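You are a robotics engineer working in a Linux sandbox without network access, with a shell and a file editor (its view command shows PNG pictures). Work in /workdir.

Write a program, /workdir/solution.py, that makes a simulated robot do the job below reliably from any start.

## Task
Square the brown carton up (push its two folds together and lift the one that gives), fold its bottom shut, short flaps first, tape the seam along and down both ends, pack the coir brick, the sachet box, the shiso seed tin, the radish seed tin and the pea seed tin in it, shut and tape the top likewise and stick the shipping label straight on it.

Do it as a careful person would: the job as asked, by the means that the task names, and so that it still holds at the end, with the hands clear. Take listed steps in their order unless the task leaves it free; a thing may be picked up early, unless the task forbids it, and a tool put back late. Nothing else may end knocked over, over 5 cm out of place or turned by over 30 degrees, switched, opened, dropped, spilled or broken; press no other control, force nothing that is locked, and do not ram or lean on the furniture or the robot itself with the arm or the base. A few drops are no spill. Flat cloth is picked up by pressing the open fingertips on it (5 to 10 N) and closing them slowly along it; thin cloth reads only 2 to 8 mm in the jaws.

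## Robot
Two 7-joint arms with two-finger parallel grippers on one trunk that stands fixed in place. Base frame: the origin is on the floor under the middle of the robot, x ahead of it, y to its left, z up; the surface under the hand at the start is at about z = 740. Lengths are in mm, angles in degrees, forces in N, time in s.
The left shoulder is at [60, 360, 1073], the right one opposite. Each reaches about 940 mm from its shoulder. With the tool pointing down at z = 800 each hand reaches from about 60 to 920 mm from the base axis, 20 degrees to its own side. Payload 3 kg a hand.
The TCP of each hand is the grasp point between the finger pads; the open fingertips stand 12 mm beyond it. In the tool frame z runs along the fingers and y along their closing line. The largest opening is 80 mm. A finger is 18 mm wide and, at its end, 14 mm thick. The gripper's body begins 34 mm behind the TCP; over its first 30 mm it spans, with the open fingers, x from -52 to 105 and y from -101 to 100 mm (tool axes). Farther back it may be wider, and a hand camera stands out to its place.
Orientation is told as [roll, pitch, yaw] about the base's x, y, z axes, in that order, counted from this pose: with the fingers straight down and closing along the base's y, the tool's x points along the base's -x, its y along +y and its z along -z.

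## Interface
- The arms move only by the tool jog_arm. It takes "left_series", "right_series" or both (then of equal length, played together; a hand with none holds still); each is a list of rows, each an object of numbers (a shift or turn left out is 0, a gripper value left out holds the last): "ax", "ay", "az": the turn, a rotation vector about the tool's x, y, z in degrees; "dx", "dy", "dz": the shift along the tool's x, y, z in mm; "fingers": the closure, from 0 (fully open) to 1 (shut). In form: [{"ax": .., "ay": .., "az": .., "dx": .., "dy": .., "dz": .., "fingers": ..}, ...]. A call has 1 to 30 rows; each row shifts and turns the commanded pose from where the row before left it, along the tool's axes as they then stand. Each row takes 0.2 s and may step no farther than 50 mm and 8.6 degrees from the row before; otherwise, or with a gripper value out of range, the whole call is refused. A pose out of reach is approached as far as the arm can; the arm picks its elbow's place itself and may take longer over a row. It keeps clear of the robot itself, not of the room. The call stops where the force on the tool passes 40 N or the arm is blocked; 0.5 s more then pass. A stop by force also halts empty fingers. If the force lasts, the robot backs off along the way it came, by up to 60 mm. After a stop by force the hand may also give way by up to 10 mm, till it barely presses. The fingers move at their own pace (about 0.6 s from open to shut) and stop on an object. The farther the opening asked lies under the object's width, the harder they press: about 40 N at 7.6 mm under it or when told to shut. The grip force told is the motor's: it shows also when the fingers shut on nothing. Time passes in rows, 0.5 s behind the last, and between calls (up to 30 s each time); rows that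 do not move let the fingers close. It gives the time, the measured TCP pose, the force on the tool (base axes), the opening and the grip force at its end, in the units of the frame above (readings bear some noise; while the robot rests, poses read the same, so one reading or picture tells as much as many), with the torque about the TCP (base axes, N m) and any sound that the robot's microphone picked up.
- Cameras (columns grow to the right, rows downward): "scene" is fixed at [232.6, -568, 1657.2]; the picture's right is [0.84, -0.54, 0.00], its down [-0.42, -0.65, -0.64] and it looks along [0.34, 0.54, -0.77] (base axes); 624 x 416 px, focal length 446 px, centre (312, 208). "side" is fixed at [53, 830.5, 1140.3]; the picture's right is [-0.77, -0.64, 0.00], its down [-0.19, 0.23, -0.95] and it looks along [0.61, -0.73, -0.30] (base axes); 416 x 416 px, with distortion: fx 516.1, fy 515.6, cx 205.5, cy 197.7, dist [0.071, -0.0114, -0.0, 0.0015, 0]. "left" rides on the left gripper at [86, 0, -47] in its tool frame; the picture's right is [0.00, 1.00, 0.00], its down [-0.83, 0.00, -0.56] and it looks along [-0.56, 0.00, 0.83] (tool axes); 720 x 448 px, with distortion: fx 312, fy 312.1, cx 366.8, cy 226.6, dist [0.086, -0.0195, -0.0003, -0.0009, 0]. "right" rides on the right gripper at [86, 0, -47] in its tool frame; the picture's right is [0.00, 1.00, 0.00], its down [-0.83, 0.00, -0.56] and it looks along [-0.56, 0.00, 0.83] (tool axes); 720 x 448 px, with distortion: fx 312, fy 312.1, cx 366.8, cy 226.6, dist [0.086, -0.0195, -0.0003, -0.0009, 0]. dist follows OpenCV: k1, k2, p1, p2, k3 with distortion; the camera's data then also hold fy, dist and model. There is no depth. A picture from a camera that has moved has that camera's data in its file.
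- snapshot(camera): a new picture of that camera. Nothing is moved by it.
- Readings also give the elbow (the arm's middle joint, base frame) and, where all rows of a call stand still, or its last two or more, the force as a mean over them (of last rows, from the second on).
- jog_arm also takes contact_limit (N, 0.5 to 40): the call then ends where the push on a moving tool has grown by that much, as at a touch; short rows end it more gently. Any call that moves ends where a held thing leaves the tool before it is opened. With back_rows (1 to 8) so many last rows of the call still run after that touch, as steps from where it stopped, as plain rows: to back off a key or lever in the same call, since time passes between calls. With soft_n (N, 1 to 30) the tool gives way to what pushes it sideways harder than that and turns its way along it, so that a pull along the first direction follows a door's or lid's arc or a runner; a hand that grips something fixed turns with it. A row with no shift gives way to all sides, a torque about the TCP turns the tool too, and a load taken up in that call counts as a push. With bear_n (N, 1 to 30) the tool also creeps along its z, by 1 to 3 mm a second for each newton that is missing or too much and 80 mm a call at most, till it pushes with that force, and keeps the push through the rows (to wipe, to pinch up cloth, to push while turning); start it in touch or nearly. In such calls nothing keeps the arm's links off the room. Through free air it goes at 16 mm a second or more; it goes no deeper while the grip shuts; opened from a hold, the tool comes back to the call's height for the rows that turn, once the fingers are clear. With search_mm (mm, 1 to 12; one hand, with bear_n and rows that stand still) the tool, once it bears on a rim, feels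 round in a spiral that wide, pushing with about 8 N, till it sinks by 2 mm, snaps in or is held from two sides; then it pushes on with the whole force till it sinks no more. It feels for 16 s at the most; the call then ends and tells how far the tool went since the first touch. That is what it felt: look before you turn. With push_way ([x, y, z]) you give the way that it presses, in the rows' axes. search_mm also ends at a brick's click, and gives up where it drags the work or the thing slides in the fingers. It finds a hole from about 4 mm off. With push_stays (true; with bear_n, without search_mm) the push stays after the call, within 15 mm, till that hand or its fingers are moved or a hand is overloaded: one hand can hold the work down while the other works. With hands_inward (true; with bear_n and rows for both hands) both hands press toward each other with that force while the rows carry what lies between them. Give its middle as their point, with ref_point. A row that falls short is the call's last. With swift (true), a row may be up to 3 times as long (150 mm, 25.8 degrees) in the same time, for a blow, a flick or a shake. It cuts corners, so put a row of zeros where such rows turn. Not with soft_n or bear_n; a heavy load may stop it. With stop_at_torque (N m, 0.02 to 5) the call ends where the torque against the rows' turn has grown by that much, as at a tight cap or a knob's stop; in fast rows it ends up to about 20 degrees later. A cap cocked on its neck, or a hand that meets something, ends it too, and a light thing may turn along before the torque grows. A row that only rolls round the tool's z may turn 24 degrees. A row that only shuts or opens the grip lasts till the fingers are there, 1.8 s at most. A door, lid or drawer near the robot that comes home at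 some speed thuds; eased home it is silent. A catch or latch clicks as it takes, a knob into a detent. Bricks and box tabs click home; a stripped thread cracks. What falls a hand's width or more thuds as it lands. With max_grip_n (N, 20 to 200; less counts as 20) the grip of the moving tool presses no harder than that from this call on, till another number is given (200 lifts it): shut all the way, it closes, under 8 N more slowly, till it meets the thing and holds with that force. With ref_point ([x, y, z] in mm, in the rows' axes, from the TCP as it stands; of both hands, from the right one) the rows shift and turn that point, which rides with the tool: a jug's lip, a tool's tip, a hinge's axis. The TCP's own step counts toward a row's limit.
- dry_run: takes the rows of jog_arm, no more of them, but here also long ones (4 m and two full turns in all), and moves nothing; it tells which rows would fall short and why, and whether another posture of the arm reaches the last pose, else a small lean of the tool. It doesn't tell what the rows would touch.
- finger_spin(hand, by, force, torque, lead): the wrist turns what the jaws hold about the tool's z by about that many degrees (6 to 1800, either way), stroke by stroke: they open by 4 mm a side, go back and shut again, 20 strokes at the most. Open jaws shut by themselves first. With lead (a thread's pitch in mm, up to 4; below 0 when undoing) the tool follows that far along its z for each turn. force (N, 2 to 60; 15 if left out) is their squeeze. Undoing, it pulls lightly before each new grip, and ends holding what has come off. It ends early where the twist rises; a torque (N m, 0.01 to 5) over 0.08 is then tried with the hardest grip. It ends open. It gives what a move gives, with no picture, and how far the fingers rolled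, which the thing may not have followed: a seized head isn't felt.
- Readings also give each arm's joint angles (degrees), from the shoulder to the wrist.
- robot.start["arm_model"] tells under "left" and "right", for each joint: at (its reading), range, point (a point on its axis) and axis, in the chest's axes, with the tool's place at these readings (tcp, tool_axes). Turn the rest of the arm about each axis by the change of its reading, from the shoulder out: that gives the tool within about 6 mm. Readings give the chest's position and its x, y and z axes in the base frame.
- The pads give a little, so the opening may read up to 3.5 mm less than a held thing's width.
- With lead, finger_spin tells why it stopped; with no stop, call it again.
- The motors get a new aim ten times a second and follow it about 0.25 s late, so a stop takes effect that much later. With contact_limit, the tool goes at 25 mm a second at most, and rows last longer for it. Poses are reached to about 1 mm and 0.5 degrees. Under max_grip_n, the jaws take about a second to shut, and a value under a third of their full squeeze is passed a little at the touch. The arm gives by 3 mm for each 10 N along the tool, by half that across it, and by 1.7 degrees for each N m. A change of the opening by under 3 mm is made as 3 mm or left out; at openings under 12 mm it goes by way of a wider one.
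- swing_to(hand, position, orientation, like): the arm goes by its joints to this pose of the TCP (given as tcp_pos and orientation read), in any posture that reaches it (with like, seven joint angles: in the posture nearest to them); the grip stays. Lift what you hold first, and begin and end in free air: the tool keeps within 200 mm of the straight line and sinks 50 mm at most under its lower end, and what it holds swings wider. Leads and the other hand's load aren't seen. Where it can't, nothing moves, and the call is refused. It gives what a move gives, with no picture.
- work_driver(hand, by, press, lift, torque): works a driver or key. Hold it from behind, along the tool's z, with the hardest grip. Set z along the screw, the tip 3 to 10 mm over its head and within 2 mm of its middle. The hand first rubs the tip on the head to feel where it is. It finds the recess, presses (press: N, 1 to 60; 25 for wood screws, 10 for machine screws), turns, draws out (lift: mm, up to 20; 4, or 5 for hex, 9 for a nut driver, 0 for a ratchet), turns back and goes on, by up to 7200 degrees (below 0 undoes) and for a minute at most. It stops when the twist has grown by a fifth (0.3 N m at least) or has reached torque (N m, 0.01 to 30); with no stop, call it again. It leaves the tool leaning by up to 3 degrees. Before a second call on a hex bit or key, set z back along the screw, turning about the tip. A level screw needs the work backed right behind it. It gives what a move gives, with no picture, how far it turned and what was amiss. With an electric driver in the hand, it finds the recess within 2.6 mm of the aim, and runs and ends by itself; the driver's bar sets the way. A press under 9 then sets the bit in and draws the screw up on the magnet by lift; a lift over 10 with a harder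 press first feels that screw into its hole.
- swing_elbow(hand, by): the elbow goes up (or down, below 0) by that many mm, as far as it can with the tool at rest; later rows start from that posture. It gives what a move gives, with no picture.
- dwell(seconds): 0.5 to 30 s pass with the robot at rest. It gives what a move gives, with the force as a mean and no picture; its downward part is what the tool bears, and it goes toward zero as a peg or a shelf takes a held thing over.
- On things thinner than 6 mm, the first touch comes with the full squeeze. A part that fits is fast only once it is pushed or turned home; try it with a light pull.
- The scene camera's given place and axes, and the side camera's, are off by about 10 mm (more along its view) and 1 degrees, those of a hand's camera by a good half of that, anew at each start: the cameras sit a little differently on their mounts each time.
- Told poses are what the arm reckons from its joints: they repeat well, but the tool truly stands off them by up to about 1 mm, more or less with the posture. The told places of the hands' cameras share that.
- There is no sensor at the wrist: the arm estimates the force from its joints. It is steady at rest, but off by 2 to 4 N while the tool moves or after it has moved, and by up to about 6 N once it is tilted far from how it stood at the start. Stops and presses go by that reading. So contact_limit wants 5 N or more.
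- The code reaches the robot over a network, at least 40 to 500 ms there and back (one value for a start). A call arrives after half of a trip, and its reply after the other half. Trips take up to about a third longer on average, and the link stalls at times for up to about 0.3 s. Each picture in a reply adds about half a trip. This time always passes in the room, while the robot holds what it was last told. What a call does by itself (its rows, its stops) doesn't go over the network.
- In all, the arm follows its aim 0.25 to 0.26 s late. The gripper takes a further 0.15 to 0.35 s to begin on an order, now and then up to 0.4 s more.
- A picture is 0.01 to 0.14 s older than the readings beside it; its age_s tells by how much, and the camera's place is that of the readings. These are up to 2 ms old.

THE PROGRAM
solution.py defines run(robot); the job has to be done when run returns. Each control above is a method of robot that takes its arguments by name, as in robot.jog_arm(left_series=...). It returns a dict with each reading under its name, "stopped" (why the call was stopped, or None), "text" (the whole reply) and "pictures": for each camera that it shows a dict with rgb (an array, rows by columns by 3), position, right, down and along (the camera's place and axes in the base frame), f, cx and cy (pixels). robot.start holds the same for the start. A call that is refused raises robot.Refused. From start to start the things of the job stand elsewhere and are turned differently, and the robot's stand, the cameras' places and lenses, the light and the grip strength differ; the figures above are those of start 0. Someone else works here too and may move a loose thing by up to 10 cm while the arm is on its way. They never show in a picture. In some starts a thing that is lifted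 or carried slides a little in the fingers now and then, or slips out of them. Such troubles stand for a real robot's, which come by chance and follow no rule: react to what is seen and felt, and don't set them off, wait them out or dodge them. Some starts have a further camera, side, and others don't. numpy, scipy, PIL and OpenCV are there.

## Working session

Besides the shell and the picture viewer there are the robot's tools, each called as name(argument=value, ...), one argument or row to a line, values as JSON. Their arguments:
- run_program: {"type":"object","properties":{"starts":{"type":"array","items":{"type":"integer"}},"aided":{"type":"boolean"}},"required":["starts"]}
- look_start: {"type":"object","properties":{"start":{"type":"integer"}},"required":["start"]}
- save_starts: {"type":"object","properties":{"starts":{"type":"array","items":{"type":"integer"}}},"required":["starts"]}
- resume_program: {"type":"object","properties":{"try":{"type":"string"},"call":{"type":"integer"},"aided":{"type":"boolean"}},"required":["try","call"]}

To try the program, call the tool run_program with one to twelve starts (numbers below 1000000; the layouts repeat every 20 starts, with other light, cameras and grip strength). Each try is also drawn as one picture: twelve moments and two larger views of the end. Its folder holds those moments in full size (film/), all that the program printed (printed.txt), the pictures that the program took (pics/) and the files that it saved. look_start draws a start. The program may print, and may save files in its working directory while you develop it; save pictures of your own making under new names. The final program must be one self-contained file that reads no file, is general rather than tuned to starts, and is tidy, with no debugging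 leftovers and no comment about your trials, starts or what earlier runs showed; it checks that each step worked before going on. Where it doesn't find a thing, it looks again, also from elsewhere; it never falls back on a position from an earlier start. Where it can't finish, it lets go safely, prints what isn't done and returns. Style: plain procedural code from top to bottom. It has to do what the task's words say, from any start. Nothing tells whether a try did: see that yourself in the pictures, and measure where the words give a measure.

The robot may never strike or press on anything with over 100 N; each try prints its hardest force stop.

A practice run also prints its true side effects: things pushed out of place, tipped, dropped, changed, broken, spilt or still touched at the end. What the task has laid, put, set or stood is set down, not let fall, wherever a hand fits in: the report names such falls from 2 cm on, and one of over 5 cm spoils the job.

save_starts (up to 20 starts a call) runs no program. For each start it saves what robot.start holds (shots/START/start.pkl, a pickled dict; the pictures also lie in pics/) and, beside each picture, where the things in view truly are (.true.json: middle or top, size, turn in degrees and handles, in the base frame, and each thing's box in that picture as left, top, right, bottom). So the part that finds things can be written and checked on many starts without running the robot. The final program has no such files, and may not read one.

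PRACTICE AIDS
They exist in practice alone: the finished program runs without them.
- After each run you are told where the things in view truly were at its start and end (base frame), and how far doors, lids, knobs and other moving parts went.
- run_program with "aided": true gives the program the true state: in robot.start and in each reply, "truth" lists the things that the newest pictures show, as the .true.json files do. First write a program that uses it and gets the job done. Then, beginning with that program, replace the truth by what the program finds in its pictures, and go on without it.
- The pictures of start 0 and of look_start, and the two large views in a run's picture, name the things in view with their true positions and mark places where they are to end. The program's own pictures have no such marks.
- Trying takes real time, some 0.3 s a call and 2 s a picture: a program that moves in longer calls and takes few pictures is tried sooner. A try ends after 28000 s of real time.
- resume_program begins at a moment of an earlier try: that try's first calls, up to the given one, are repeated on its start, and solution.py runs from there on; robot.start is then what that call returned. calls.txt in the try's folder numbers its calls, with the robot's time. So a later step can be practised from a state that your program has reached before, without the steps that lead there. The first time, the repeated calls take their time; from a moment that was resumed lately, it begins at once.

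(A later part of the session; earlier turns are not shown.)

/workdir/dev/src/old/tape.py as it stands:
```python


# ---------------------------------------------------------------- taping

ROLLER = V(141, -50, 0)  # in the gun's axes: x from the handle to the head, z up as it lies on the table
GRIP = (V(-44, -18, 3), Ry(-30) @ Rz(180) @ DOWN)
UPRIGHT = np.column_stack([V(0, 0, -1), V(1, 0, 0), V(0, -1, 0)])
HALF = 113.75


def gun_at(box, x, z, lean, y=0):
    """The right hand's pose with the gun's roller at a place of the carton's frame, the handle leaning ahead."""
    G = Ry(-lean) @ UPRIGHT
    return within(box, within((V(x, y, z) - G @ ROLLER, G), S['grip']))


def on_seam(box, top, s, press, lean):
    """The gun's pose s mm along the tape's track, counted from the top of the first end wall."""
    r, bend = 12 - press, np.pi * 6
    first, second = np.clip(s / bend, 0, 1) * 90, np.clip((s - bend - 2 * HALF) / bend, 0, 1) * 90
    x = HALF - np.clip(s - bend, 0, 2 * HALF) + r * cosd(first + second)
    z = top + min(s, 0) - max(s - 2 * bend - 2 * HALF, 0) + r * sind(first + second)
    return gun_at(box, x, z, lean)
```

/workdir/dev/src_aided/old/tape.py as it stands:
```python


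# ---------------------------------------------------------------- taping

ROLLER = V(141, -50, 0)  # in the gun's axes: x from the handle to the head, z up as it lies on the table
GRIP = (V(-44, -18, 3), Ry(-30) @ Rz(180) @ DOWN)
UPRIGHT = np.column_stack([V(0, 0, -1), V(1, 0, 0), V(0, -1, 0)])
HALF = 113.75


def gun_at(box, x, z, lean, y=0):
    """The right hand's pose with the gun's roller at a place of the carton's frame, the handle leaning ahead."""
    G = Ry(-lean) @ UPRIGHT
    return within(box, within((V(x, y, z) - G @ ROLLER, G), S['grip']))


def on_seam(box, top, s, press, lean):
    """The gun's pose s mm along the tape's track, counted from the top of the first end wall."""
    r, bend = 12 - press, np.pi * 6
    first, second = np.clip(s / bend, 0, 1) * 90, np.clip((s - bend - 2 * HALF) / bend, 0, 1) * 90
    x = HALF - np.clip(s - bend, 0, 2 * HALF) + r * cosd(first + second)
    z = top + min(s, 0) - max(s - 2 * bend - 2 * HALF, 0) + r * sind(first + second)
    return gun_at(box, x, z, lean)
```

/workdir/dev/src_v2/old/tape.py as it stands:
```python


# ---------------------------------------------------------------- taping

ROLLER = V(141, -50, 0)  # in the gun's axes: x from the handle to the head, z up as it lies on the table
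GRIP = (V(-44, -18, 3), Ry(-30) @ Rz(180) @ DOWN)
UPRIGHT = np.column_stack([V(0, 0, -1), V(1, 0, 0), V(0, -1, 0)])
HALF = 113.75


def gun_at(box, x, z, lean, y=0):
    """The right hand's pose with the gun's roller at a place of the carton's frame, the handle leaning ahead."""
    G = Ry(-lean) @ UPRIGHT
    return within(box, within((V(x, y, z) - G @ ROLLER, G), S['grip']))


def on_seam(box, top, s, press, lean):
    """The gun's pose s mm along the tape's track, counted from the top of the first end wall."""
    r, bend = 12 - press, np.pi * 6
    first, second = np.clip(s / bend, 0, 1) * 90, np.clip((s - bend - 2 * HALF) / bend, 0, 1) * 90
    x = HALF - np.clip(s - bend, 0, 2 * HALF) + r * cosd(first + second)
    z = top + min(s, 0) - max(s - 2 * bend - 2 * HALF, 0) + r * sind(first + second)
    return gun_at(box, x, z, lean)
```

```bash
cd /workdir/dev; ls; wc -l src/*.py; cat src/tape.py
```

```text
arm.py
b1.py
b2.py
c1.py
c10.py
c2.py
c3.py
c4.py
c5.py
c6.py
c7.py
c8.py
c9.py
cl0.py
e1.py
e10.py
e11.py
e12.py
e13.py
e14.py
e15.py
e16.py
e17.py
e18.py
e19.py
e2.py
e20.py
e21.py
e22.py
e23.py
e24.py
e25.py
e26.py
e27.py
e28.py
e29.py
e3.py
e30.py
e31.py
e32.py
e33.py
e34.py
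e35.py
e36.py
e37.py
e38.py
e39.py
e4.py
e5.py
e6.py
e7.py
e8.py
e9.py
ed.py
end0.py
final_v1.py
final_v2.py
fl0.py
gl.sh
gun0.py
h1.py
h2.py
h3.py
h4.py
h5.py
h6.py
k1.py
k10.py
k11.py
k12.py
k13.py
k14.py
k15.py
k16.py
k17.py
k18.py
k19.py
k2.py
k20.py
k21.py
k3.py
k4.py
k5.py
k6.py
k7.py
k8.py
k9.py
kin.py
kin2.py
kin_stub.py
last.sh
lay.py
lay2.py
layouts.pkl
layouts.py
lg.sh
lib0.py
lint.py
mk.sh
mk2.sh
mont.py
off.py
off2.py
pack_snug.py
recov.py
rep.sh
see_sift.py
sq0.py
src
src_aided
src_v2
sw.py
tapes.py
top.py
top2.py
tp.py
truth_all.pkl
v1.py
v2.py
v3.py
vh.py
vis.py
  182 src/arm.py
  125 src/carry.py
  201 src/core.py
  112 src/dbg.py
  177 src/find.py
  145 src/fit.py
   90 src/flaps.py
   93 src/hold.py
   54 src/job.py
   98 src/label.py
  213 src/pack.py
   48 src/see.py
   84 src/shapes.py
   78 src/square.py
   23 src/t1.py
  295 src/tape.py
 2018 total


# ---------------------------------------------------------------- keeping the tape gun at hand

# The gun's axes: x from the handle to the head, z up as it lies on the table.
ROLL, ROLLER = V(36.4, 9.6, 0), V(141, -50, 0)
TAIL = (V(-128, -18, 2), Ry(20) @ DOWN)
GRIP = (V(-44, -18, 3), Ry(-30) @ Rz(180) @ DOWN)
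ON_ITS_HEAD = np.column_stack([V(0, 0, -1), V(1, 0, 0), V(0, -1, 0)])
GUN_PARTS = [block((-152.5, -22.5), (-28, -7), (-14.5, 14)), drum(*ROLL[:2], (-23, 25), 53), drum(*ROLLER[:2], (-23, 25), 12.5)[::3]]
GUN_MARKS = [block(range(-145, -30, 22), (-17.5,), (0,)), disc(*ROLL, 42)[::2], ROLLER + block((0,), (0,), (-12, 12))]  # within them
GUN_RESTS = [(GUN_MIDDLE, 0, 0), (786, -7, 90), (767.5, -2.5, 180), (789, -21.3, 270)]  # its middle's height, its pitch and its roll
FEEDER = block((-20, 92), (-60, 60), (FEEDER_TOP,))


def on_gun(figures, grip):
    return within(lying_at(figures, GUN_MIDDLE), grip)


def gun_at(box, x, z, lean):
    """The right hand's pose with the gun's roller over the carton's middle line and the handle leaning outward."""
    G = Ry(lean) @ ON_ITS_HEAD
    return within(box, within((V(x, 0, z) - G @ ROLLER, G), GRIP))


def clear_of_feeder(gun, margin):
    """The nearest place for the gun at which the hand that takes it keeps off the label and its feeder."""
    for step in range(13):
        moved = gun + V(-3 * step, 4 * step, np.clip(-gun[2], -2 * step, 2 * step))
        x, y = on_gun(moved, flat(V(-44, -120, 0), 0))[0][:2] - S['at']['label'][:2] + V(margin, -margin)
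        if y > 68 or x < -62 or (y > 50 and x < -38):
            break
    return moved


def drag_gun(to):
    """Slides the gun over the table by the end of its handle."""
    def way_for(gun):
        return [raised(on_gun(gun, TAIL), up) for up in (250, 170, 0)] + [last, raised(last, 100)]

    last = on_gun(to, TAIL)
    way = approach('right', 'tape gun', 44, way_for)
    look_closely('right', 'tape gun', way[2])
    reach_round('right', 'tape gun', way[2])
    set_opening(['right'], 0)
    go('right', last, mm=8, deg=3)
    set_opening(['right'], 44)
    go('right', raised(last, 50), raised(last, 170))
    find('right', 'tape gun', to, [snap('right')])


def gun_is_free():
    return np.array_equal(clear_of_feeder(S['at']['tape gun'], -1), S['at']['tape gun'])


def fallen(parts, x, y, heading, z, pitch, roll):
    """Parts of the gun where it has come to rest."""
    return laid([part @ (Ry(pitch) @ Rx(roll)).T for part in parts], x, y, heading, z)


def likely_falls(rest, guess, views):
    """The few places and headings at which the gun, in one of its rests, falls on its colours."""
    def score(heading):
        marks = zip(fallen(GUN_MARKS, 0, 0, heading, *rest), ('red', 'red to orange', 'red to orange'), (2, 2, 1))
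        return sum(weight * sample(likeness(view, colour) * view['seen'], project(view, grid[:, None] + points)).mean(1)
                   for points, colour, weight in marks for view in views)

    grid, headings = plan_grid(guess, 240, 8).reshape(-1, 3), range(-180, 180, 8)
    places = np.vstack([grid + V(0, 0, heading) for heading in headings])
    return [V(*at, *rest) for at in best_few(places, np.concatenate([score(heading) for heading in headings]))]


def look_for_gun():
    """Looks over the table's right side for the gun, and then from round where it seems to be. Gives its six figures."""
    look = dict(shape=lambda *figures: fallen(GUN_PARTS, *figures), colour='red to orange', clear=0.55,
                spread=V(20, 20, 10, 10, 8, 20))
    hiding = LOOKS[S['form']]['shape'](*carton_guess(S['form'])) + laid([FEEDER], *S['at']['label'])
    middle = gun = V(*S['at']['label'][:2], 0) + V(0, 180, 0)
    views = []
    for viewpoints in VIEWPOINTS[:3], VIEWPOINTS[:4]:
        views += [past(hiding, view) for view in look_round({'right': gun}, viewpoints, min(middle[0] + 60, 660))['right']]
        starts = [start for rest in GUN_RESTS for start in likely_falls(rest, middle, views)]
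        quality, gun = max((fit(look, fit(look, start, views)[1], views) for start in starts), key=lambda found: found[0])
    if quality < FITS:
        raise Trouble('the gun has fallen out of sight')
    return V(*gun[:2], nearest(gun[2], 0, 360), *gun[3:])


def lay_gun_over(gun):
    """Takes the gun by its roll where it stands on edge, and lets it down on its side in the open."""
    grip = place(Ry(-15) @ DOWN, V(0, 0, 28), fallen([ROLL], 0, 0, 0, *gun[3:])[0])
    berth, edge = lying_at(V(*S['at']['label'][:2], 15) + V(-60, 270, 0)), V(0, -25, TABLE)
    pick, put = within(lying_at(gun), grip), within(berth, within(place(Rx(38), edge, edge), grip))
    way = [raised(pick, 160), raised(put, 170), raised(put, 20)]
    ready('right', [way[0], pick, *way, put])
    go('right', raised(pick, 45), opening=80, mm=20)
    grasp('right', 'tape gun', pick, 52)
    follow('right', way)
    go('right', raised(put, -4), mm=3, contact_limit=10)
    release('right', 80)
    go('right', shifted(put, -60 * put[1][:, 2]), mm=6)
    go('right', raised(S['right'], 130))


def pull_off_prop(gun):
    """Hooks the fingertips behind the raised edge of the gun's roll, and draws it away from what it leans on."""
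    rim = fallen(GUN_PARTS, *gun)[1]
    top = rim[np.argmax(rim[:, 2])]
    way = unit((rim[np.argmin(rim[:, 2])] - top) * V(1, 1, 0))
    first = (top - 45 * way, Rz(nearest(np.degrees(np.arctan2(way[1], way[0])), -30, 180)) @ DOWN)
    last = shifted(first, 110 * way)
    ready('right', [raised(first, 150), first, last, raised(last, 150)])
    go('right', raised(first, 50), opening=0, mm=20)
    go('right', raised(first, -8), mm=4, contact_limit=10)
    go('right', raised(last, S['right'][0][2] - top[2]), mm=6)
    go('right', raised(last, 150), mm=20)


def crowding(points):
    """How deep points reach, in all, into a margin round the carton, the feeder and the leaflet."""
    carton = outside(points, flat(S['centre'], S['heading']), HALF_LENGTH, HALF_WIDTH, S['top'] + 50)
    feeder = outside(points, within(lying_at(S['at']['label']), flat(V(36, 0, 0), 0)), 56, 60, FEEDER_TOP)
    leaflet = S['at']['label'][0] + 180 + 0.4 * (points[:, 2] - TABLE) - points[:, 0]
    return np.maximum(24 - np.minimum.reduce([carton, feeder, leaflet]), 0).sum()


def gun_berth(side, heading):
    """The gun's figures as it lies between the carton and the feeder, with its side plate below (1) or on top (-1)."""
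    if heading % 360:
        return V(*S['at']['label'][:2], heading) + V(-45, 185 - 18 * side, 0)
    return clear_of_feeder(S['gun home'], 3) + V(0, 0, heading)


def slide_gun(gun, side):
    """Slides the gun to a berth by the least crowded way: by its handle if it lies free on its plate, else under the fingertips."""
    def cost(path):
        spots = np.vstack([np.linspace(a, b, 8) for a, b in zip(path, path[1:])])
        points = [part for at in spots for part in fallen(GUN_MARKS, *at, *gun[3:]) + laid([disc(*grip[:2], 860, 80)[::6]], *at)]
        return crowding(np.vstack(points)) + 0.3 * abs(np.diff(path, axis=0)).sum()

    def merit(way):
        cameras = np.array([at + R @ V(100, 0, -45) for at, R in way])
        return min(postures('right', way[::2], [S['left']] * 6)[1].min(1).max(), 8) - 0.1 * crowding(cameras)

    led = side > 0 and not crowding(np.vstack(laid([block((-50,), (-35, 0), (GUN_MIDDLE,)), disc(-50, -18, 860, 80)], *gun[:3])))
    grip, turns = (V(-50, -18, 17), (0, 180)) if led else (V(36, 0, 37), (-90, 90))
    ends = [gun_berth(side, nearest(heading, gun[2], 360)) for heading in (0, 180)]
    detours = np.random.default_rng(0).normal(0, (45, 35, 20), (120, 3))
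    start, halt, end = min([[gun[:3], (gun[:3] + end) / 2 + detour, end] for end in ends for detour in detours], key=cost)
    path = np.vstack([np.linspace(start, halt, 6), np.linspace(halt, end, 6)[1:]])
    way = max([[within(lying_at(at, gun[3]), (grip, Rz(turn) @ DOWN)) for at in path] for turn in turns], key=merit)
    ready('right', [raised(way[0], 200), *way[::2], raised(way[-1], 200)])
    go('right', raised(way[0], 50), opening=44 if led else 70, mm=20)
    if led:
        reach_round('right', 'tape gun', way[0])
        set_opening(['right'], 0)
    elif not go('right', raised(way[0], -12), mm=3, contact_limit=10):
        raise Trouble('the fingertips did not meet the gun')
    go('right', *[raised(pose, S['right'][0][2] - pose[0][2] - 5 * (not led)) for pose in way], mm=8, deg=3)
    set_opening(['right'], 44 if led else 70)
    go('right', raised(way[-1], 50), raised(way[-1], 200), mm=20)


def by_the_tail(gun, side, slope):
    """The right hand's pose on the end of the gun's handle, while that slopes up from the head on the table."""
    at = V(150, -18 * side, 0) + Ry(slope) @ V(-278, 0, 25 + 4 * side)
    return within(lying_at(gun, TABLE), (at, Ry(np.interp(slope, (0, 80), (15 * side + 5, -36))) @ Rz(90 - 90 * side) @ DOWN))


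def turn_gun(gun, side):
    """Lets the gun swing down from a light grip on its handle's end, and lays it in its place on its side plate."""
    home = gun_berth(1, 0)
    rise = [by_the_tail(gun, side, slope) for slope in range(0, 81, 10)]
    fall = [raised(by_the_tail(home, 1, 62), 45)] + [by_the_tail(home, 1, slope) for slope in np.linspace(62, 0, 8)]
    if side > 0 or abs(gun[2]) < 90:
        turns = [[rise[-1], (between(rise[-1], fall[0], 0.5)[0], Rz(heading) @ DOWN), fall[0]] for heading in (-90, 90)]
        rise.append(max(turns, key=lambda way: postures('right', way, [S['left']] * 3)[1].min(1).max())[1])
    ready('right', [raised(rise[0], 200), *rise, *fall])
    go('right', raised(rise[0], 45), opening=44, mm=20)
    grasp('right', 'tape gun', rise[0], 22, max_grip_n=20)
    follow('right', rise[1:] + fall, mm=12, deg=4)
    release('right', 44)
    go('right', raised(fall[-1], 50), raised(fall[-1], 170), max_grip_n=200)


def recover_gun():
    """Does the next thing needed to get the fallen gun back on its side plate, near its place."""
    gun = look_for_gun()
    side, tilt = np.sign(cosd(gun[5])), abs(nearest(gun[5], 0, 180))
    if tilt > 60:
        lay_gun_over(gun)
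    elif tilt > 18:
        pull_off_prop(gun)
    elif (abs(gun[:4] - V(*gun_berth(side, nearest(0, gun[2], 180)), GUN_MIDDLE)) > V(30, 16, 15, 6)).any():
        slide_gun(gun, side)
    elif side < 0 or abs(gun[2]) > 90:
        turn_gun(gun, side)
    else:
        S['at']['tape gun'] = gun[:3]
        drag_gun(gun_berth(1, 0))
        S['astray'].remove('tape gun')


def return_gun():
    """Brings the gun back to its place, if it has been dropped or left elsewhere."""
    achieve(lambda: 'tape gun' not in S['astray'], recover_gun, 10)
    achieve(lambda: np.linalg.norm((S['at']['tape gun'] - S['gun home']) * V(1, 1, 1.3)) < 36, lambda: drag_gun(S['gun home']))


# ---------------------------------------------------------------- taping

def feel_for(pose_at, toward):
    """Closes the gap between the roller and the carton till the gun pushes on it, and by 3 mm more. Gives the gap reached."""
    for i, gap in enumerate(np.arange(9, -13, -1.5)):
        go('right', *[pose_at(gap)] * 4, mm=5)
        if i == 1:
            free = force('right')
        if i > 1 and (free - force('right')) @ toward > 2.5:
            go('right', pose_at(gap - 3), mm=2)
            settle()
            return gap - 3
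    raise Trouble('the roller touched nothing')


def roll_tape(box):
    """Rolls tape on to the end wall, from below up to its edge, and on along the seam past its middle."""
    top, wall = S['top'], HALF_LENGTH + 12
    go('right', gun_at(box, 140, top - 30, 48), mm=10)
    x = wall + feel_for(lambda gap: gun_at(box, wall + gap, top - 30, 48), box[1] @ V(-1, 0, 0))
    go('right', gun_at(box, x, top - 56, 48), mm=5)
    go('right', gun_at(box, x, top - 2, 48), mm=5)
    go('right', gun_at(box, x + 13, top + 5, 48), gun_at(box, wall, top + 28, 34), gun_at(box, 105, top + 28, 20), mm=10, deg=4)
    z = top + 12 + feel_for(lambda gap: gun_at(box, 105, top + 12 + gap, 20), V(0, 0, -1))
    go('right', gun_at(box, 110, z, 20), gun_at(box, -10, z, 20), mm=6)
    go('right', gun_at(box, -5, top + 40, 20), gun_at(box, 100, top + 60, 30), mm=15, deg=4)


def tape_half():
    """Holds the flaps shut with the left hand and tapes the half of the seam that lies to the right, and its end wall."""
    return_gun()
    achieve(gun_is_free, lambda: drag_gun(clear_of_feeder(S['at']['tape gun'], 3)))
    set_carton(WORKING)
    box, top = find_carton(), S['top']
    hold = within(box, place(Ry(-10) @ DOWN, V(9, 0, 12), V(-50, 0, top)))
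    ready('left', [raised(hold, 120), raised(hold, -8)])
    make_sure_of_carton()
    go('left', raised(hold, 80), raised(hold, 20), opening=80, mm=8)
    go('left', raised(hold, -7.5), opening=64, mm=4)
    S['flaps'][LONG] = 90

    def way_for(gun):
        pick = on_gun(gun, GRIP)
        out = shifted(pick, V(max(455 - pick[0][0], 0), 0, 0))  # nearer than this, the arm cannot fold to pass its shoulder
        there = [pick, raised(out, 100), (V(box[0][0] + 50, gun[1] - 60, 1030), Rz(-90) @ GRIP[1]), gun_at(box, 170, top + 10, 48)]
        stroke = [gun_at(box, x, top + z, lean)
                  for x, z, lean in ((130, -56, 48), (130, 0, 48), (105, 12, 20), (-10, 12, 20), (100, 60, 30))]
        return [raised(out, 250), raised(out, 110)] + there + stroke + there[::-1]

    S['load']['right'] = [GRIP[1].T @ (at - GRIP[0]) for at in (V(36, 10, 0), V(115, -35, 0))]
    pick, *to_carton = approach('right', 'tape gun', 44, way_for)[2:6]
    if not gun_is_free():
        raise Trouble('the gun lies too near the feeder')
    take('right', 'tape gun', pick, 22)
    follow('right', to_carton)
    roll_tape(box)
    put_back('right')
    go('left', raised(hold, 30), mm=8)
    go('left', raised(hold, 120))


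def taped_share(line, views):
    """The share of a line on the carton, given in its axes, that shows redder than the card to either side."""
    points = S['centre'] + (line[:, None] + np.outer((-44, -34, -17, -8, 44, 34, 17, 8), (0, 1, 0))) @ Rz(S['heading']).T
    colours = np.log(np.maximum([sample(cv2.GaussianBlur(view['rgb'], (0, 0), 0.8), project(view, points)) for view in views], 1))
    redness = (colours[..., 0] - colours[..., 1]).reshape(len(views), -1, 2, 2).mean(3)
    return ((redness[..., 1] - redness[..., 0]).max(0) > 0.04).mean()


def half_is_taped():
    return (flaps(LONG).min() > 60 and taped_share(block(range(0, 101, 10), (0,), (S['top'],)), S['views']) > 0.9
            and taped_share(block((HALF_LENGTH,), (0,), S['top'] - V(10, 20, 30, 40)), S['views'][1:]) > 0.7)


def bare_half_is_next():
    find_carton()
    right, left = (taped_share(block(side * np.arange(30, 101, 10), (0,), (S['top'],)), S['views']) for side in (1, -1))
    return left > right


def tape_seam():
    achieve(half_is_taped, tape_half)
    return_gun()
    achieve(bare_half_is_next, turn_carton_round)
    achieve(half_is_taped, tape_half)
    return_gun()
```

View /tmp/z.png

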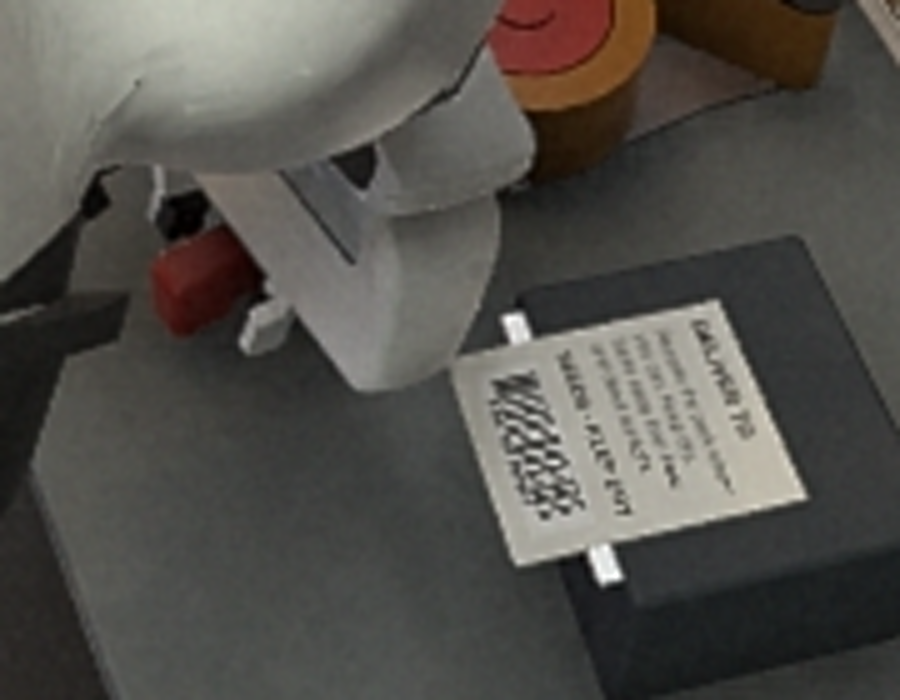

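```bash
cd /workdir; cat dev/src/hold.py; cat dev/src/arm.py; ls runs/136_start521 | head -30; sed -n 175,230p runs/136_start521/log.txt | cut -c1-260
```

```text
# ---------------------------------------------------------------- taking, putting back and trying again

def look_closely(hand, name, pick):
    """Lowers an open hand till it is just over a thing, and looks whether that is still there."""
    go(hand, raised(pick, 45))
    settle()
    was = S['at'][name]
    quality, figures = locate(look_of(name), was, [snap(hand)], 60)
    if quality < 0.2 or np.linalg.norm(figures[:2] - was[:2]) > 8:
        raise Trouble('the %s has been moved' % name)


def reach_round(hand, name, pick):
    if go(hand, pick, mm=4, contact_limit=12):
        raise Trouble('the fingers did not pass round the %s' % name)


def grasp(hand, name, pick, size=None, max_grip_n=200):
    """Brings the fingers round a thing and shuts them. Checks its size, if that is known."""
    reach_round(hand, name, pick)
    act('jog_arm', **{hand + '_series': [{'fingers': 1}]}, max_grip_n=max_grip_n)
    settle()
    S['held'][hand], S['way back'][hand] = name, [pick]
    if size and abs(width(hand) - size) > 5:
        raise Trouble('the %s hand missed its grip on the %s' % (hand, name))


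def take(hand, name, pick, size):
    """Grips a thing of this size and lifts it a little."""
    look_closely(hand, name, pick)
    grasp(hand, name, pick, size)
    go(hand, raised(pick, 20), mm=8)


def follow(hand, way, mm=28, deg=6):
    """Carries a thing through these poses, and notes them as the way back."""
    for pose in way:
        go(hand, pose, mm=mm, deg=deg)
        S['way back'][hand].append(pose)


def release(hand, opening):
    set_opening([hand], opening)
    S['held'][hand], S['load'][hand] = None, []


def put_back(hand):
    """Takes a thing back along the way it came, lowers it till it rests, and lets go."""
    pick, *way = S['way back'][hand]
    go(hand, *way[::-1], raised(pick, 18), mm=30, deg=6)
    go(hand, pick, mm=3, contact_limit=12)
    release(hand, min(width(hand) + 22, 80))
    go(hand, raised(pick, 45), *way[:1])


def let_go():
    """Sets down what the hands carry and draws them back. Notes where a thing has left the fingers."""
    for hand in HANDS:
        S[hand] = pose_of(hand)
        if S['held'][hand] and width(hand) < 10:
            S['at'][S['held'][hand]][:2] = S[hand][0][:2]
            S['astray'].add(S['held'][hand])
            release(hand, 0)
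    if S['carrying']:
        S['carrying'] = False
        with suppress(Trouble):
            both([[raised(S[hand], -150) for hand in HANDS]], mm=4, contact_limit=10)
    for hand in [hand for hand in HANDS[::-1] if S[hand][0][2] < 1050 or S['held'][hand]]:
        with suppress(Trouble):
            go(hand, raised(S[hand], 40) if S['held'][hand] else shifted(S[hand], -35 * S[hand][1][:, 2]), mm=12)
        with suppress(Trouble):
            go(hand, raised(S[hand], max(1000 - S[hand][0][2], 0)), mm=15)
    for hand in HANDS:
        if S['held'][hand]:
            with suppress(Trouble):
                put_back(hand)


def achieve(done, action, tries=4):
    """Repeats an action, letting go after any trouble, till the look at its result is satisfied."""
    trouble = Trouble('it did not work out in %d tries' % tries)
    for attempt in range(tries + 1):
        try:
            if done():
                return
            if attempt < tries:
                action()
        except Trouble as latest:
            trouble = latest
            let_go()
    raise Failure(trouble)


# ---------------------------------------------------------------- postures

GRIPPER = [V(0, 0, -240), V(0, 0, -150), V(0, 65, -70), V(0, -65, -70), V(60, 0, -65), V(0, 0, -35)]  # balls that cover a hand


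def chain(hand, q):
    """TCP places, tool axes, joint points and joint axes of an arm, for many sets of joint angles at once."""
    model, chest = S['model'][hand], S['chest']
    turn, offset = np.tile(np.eye(3), (len(q), 1, 1)), np.zeros((len(q), 3))
    points, axes = [], []
    for i in range(7):
        point, axis = model['point'][i] + chest, unit(model['axis'][i])
        points.append(turn @ point + offset)
        axes.append(turn @ axis)
        turn = turn @ Rot.from_rotvec(np.radians(q[:, i:i + 1] - model['at'][i]) * axis).as_matrix()
        offset = points[-1] - turn @ point
    return turn @ (model['tcp'] + chest) + offset, turn @ np.transpose(model['tool_axes']), np.stack(points, 1), np.stack(axes, 1)


def solve(hand, pose, q, rounds, bounded=False):
    """Moves sets of joint angles to a pose by least steps. Gives them, what each misses by and how far it is from singular."""
    low, high = np.transpose(S['model'][hand]['range'])
    for _ in range(rounds):
        p, R, points, axes = chain(hand, q)
        miss = np.hstack([(pose[0] - p) / 300, Rot.from_matrix(pose[1] @ R.transpose(0, 2, 1)).as_rotvec()])
        J = np.concatenate([np.cross(axes, (p[:, None] - points) / 300), axes], 2)
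        step = J @ np.linalg.solve(J.transpose(0, 2, 1) @ J + 1e-3 * np.eye(6), miss[..., None])
        q = q + np.degrees(np.clip(step[..., 0], -0.4, 0.4))
        if bounded:
            q = np.clip(q, low, high)
    return q, np.linalg.norm(miss, axis=1) * 300, np.linalg.svd(J, compute_uv=False)[:, -1]


def limbs(hand, q):
    """Centres of balls, about 60 mm in radius, that cover the arm (eight), the gripper and what it holds."""
    p, R, points, _ = chain(hand, q)
    shoulder, elbow, wrist = points[:, 1], points[:, 3], points[:, 4]
    upper = [shoulder + (elbow - shoulder) * t for t in (0.5, 1)]
    fore = [elbow + (wrist - elbow) * t for t in (0.25, 0.5, 0.75, 1)]
    tool = [p + R @ at for at in GRIPPER + S['load'][hand]]
    return np.stack(upper + fore + tool, 1)


def leeway(hand, q, others):
    """Degrees to each joint's limit and to where the arm has got stuck, then half the mm to what is fixed and to the other arm."""
    low, high = np.transpose(S['model'][hand]['range'])
    balls = limbs(hand, q)
    x, y, z = balls.transpose(2, 0, 1)
    mast = np.hypot(x + 150, y) - 110
    column = np.sqrt((x - 60) ** 2 + (y + SIDE[hand] * 360) ** 2 + np.maximum(z - 1100, 0) ** 2) - 170
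    table = np.minimum(z[:, :6].min(1) - 110, z[:, 6:8].min(1) - 85) - TABLE
    shelf = np.hypot(np.maximum(S['shelf'] - x, 0), np.maximum(SHELF_HEIGHT - z, 0)) - 62
    apart = np.linalg.norm(balls[:, :6, None] - others, axis=3).min((1, 2)) - 170
    stuck = abs(q[:, None] - np.reshape(S['dead ends'][hand], (-1, 7))).max(2).min(1, initial=999) - 15
    gaps = np.column_stack([mast.min(1), column.min(1), table, shelf.min(1), apart])
    return np.column_stack([np.minimum(q - low, high - q), stuck, gaps / 2])


def postures(hand, poses, others, q=None):
    """Follows a list of poses from many postures, while the other hand follows another.

    Gives the joint angles along the way and each posture's least leeway."""
    if q is None:
        low, high = np.transpose(S['model'][hand]['range'])
        q = low + (high - low) * np.random.default_rng(0).uniform(0.1, 0.9, (200, 7))
        q = solve(hand, poses[0], q, 30, bounded=True)[0]
    way, least, other_q = [], np.full((len(q), 14), 999.0), joints(OTHER[hand])[None]
    other_is_ready = np.allclose(others[0][0], S[OTHER[hand]][0])
    legs = zip(poses, poses[1:], others, others[1:])
    steps = [(between(a, b, t), between(c, d, t)) for a, b, c, d in legs for t in fractions(a, b, 50, 10)]
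    for pose, other in [(poses[0], others[0])] + steps:
        q, miss, regular = solve(hand, pose, q, 4)
        way.append(q)
        other_q = solve(OTHER[hand], other, other_q, 3)[0]
        balls = limbs(OTHER[hand], other_q)[0] if other_is_ready else other[0] + GRIPPER @ other[1].T
        least = np.minimum(least, np.column_stack([leeway(hand, q, balls), np.where(miss < 3, 120 * regular - 8, -99)]))
    return np.stack(way, 1), least


def room(hand, q):
    """Half the mm that each posture keeps from the carton, the leaflet, the low things, the other arm and what is fixed."""
    balls, others = limbs(hand, q), limbs(OTHER[hand], joints(OTHER[hand])[None])[0]
    x, y, z = balls.transpose(2, 0, 1)
    carton = np.hypot(np.maximum(np.hypot(x - S['centre'][0], y - S['centre'][1]) - 140, 0), np.maximum(z - 995, 0))
    leaflet = np.hypot(np.maximum(S['shelf'] + 150 - x, 0), np.maximum(z - 1005, 0))
    apart = np.linalg.norm(balls[:, :, None] - others, axis=3).min((1, 2))
    fixed = 2 * leeway(hand, q, others)[:, 8:].min(1)
    return np.minimum.reduce([carton.min(1) - 50, leaflet.min(1) - 50, z.min(1) - 880, apart - 130, fixed]) / 2


def swing_leeway(hand, start, ends):
    """The least room on the way by the joints between one posture and each of many."""
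    return np.min([room(hand, start + (ends - start) * t) for t in np.linspace(0, 1, 17)[1:-1]], 0)


def swing(hand, q):
    """Takes an arm to a posture along the straight way of its joints, in short swings. Tells whether it got there."""
    start = joints(hand)
    count = int(np.ceil(abs(q - start).max() / 45))
    for step in np.linspace(start, q, count + 1)[1:]:
        p, R = (part[0] for part in chain(hand, step[None])[:2])
        turn = angles_of(R @ DOWN)
        try:
            stopped = act('swing_to', hand=hand, position=p.tolist(), orientation=turn, like=step.tolist())['stopped']
        except Trouble:
            continue
        S[hand] = pose_of(hand)
        if stopped:
            raise Trouble(stopped)
        if abs(joints(hand) - step).max() > 60:
            break
    return abs(joints(hand) - q).max() < 25


def swings_to(hand, q, seed):
    """The postures to pass on the way to posture q, in one swing or two, and the least leeway on that way."""
    now = joints(hand)
    single = swing_leeway(hand, now, q[None])[0]
    if single > 12 and not seed:
        return [q], single
    low, high = np.transpose(S['model'][hand]['range'])
    detours = np.random.default_rng(seed).normal(0, 22, (400, 7))
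    halts = np.clip((now + q) / 2 + detours, low + 15, high - 15)
    least = np.minimum(swing_leeway(hand, now, halts), swing_leeway(hand, q, halts))
    best = np.argmax(np.minimum(least, 15) - 0.05 * np.linalg.norm(detours, axis=1))
    return ([halts[best], q], least[best]) if seed or least[best] > single + 3 else ([q], single)


def aside(hand, pose):
    """The same pose, high up and on the hand's own side of the carton, where it may turn freely."""
    (x, y, z), R = pose
    outward = max(SIDE[hand] * (y - S['centre'][1]), 250)
    return V(np.clip(x, 440 + 60 * max(R[0, 2], 0), 620), S['centre'][1] + SIDE[hand] * outward, max(z, 1030)), R


def withdraw(*hands):
    ways = {hand: [aside(hand, S[hand])] for hand in hands if np.linalg.norm(aside(hand, S[hand])[0] - S[hand][0]) > 30}
    if ways:
        move(ways)


def prepare(hand, poses, others):
    """Brings a hand to the first of these poses, in a posture that can follow them all while the other hand follows its own."""
    for attempt in range(4):
        now = joints(hand)
        direct = postures(hand, [S[hand]] + poses, others[:1] + others, now[None])[1].min()
        if direct > 12:
            break
        way, least = postures(hand, poses, others)
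        first, along = way[:, 0], least.min(1)
        merit = np.minimum(along, 20) - 0.012 * abs(first - now).sum(1)
        plans = []
        for i in np.argsort(-merit):
            if along[i] > direct + 2 and len(plans) < 5 and all(abs(first[i] - plan[1][-1]).max() > 25 for plan in plans):
                halts, free = swings_to(hand, first[i], attempt)
                plans.append((min(merit[i], free + 5) - len(halts), halts, free))
        if not plans:
            break
        merit, halts, free = max(plans, key=lambda plan: plan[0])
        if free > -10 and all(swing(hand, q) for q in halts):
            break
    go(hand, poses[0])


def get_ready(ways):
    """Brings each hand in ways through free air to the first of its poses, so that it can follow them all."""
    with suppress(FellShort):
        withdraw(*ways)
    round_trips = {hand: [aside(hand, poses[0]), *poses, aside(hand, poses[-1])] for hand, poses in ways.items()}
    for hand, poses in round_trips.items():
        prepare(hand, poses, round_trips.get(OTHER[hand], [S[OTHER[hand]]] * len(poses)))
    move({hand: poses[:1] for hand, poses in ways.items()})


def ready(hand, poses):
    get_ready({hand: poses})


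def ready_both(pairs):
    get_ready(dict(zip(HANDS, zip(*pairs))))
calls.txt
film
film.png
log.txt
p0006l_survey.pkl
p0007r_survey.pkl
p0012l_look_round.pkl
p0013r_look_round.pkl
p0015l_look_round.pkl
p0016r_look_round.pkl
p0018l_look_round.pkl
p0019r_look_round.pkl
p0021l_look_round.pkl
p0022r_look_round.pkl
p0024l_look_round.pkl
p0025r_look_round.pkl
p0037l_find_carton.pkl
p0038r_find_carton.pkl
p0043l_find_carton.pkl
p0044r_find_carton.pkl
p0048l_make_sure_of_carton.pkl
p0049r_make_sure_of_carton.pkl
p0059l_find_carton.pkl
p0060r_find_carton.pkl
p0064l_make_sure_of_carton.pkl
p0065r_make_sure_of_carton.pkl
p0082l_find_carton.pkl
p0083r_find_carton.pkl
p0088l_make_sure_of_carton.pkl
p0089r_make_sure_of_carton.pkl
```

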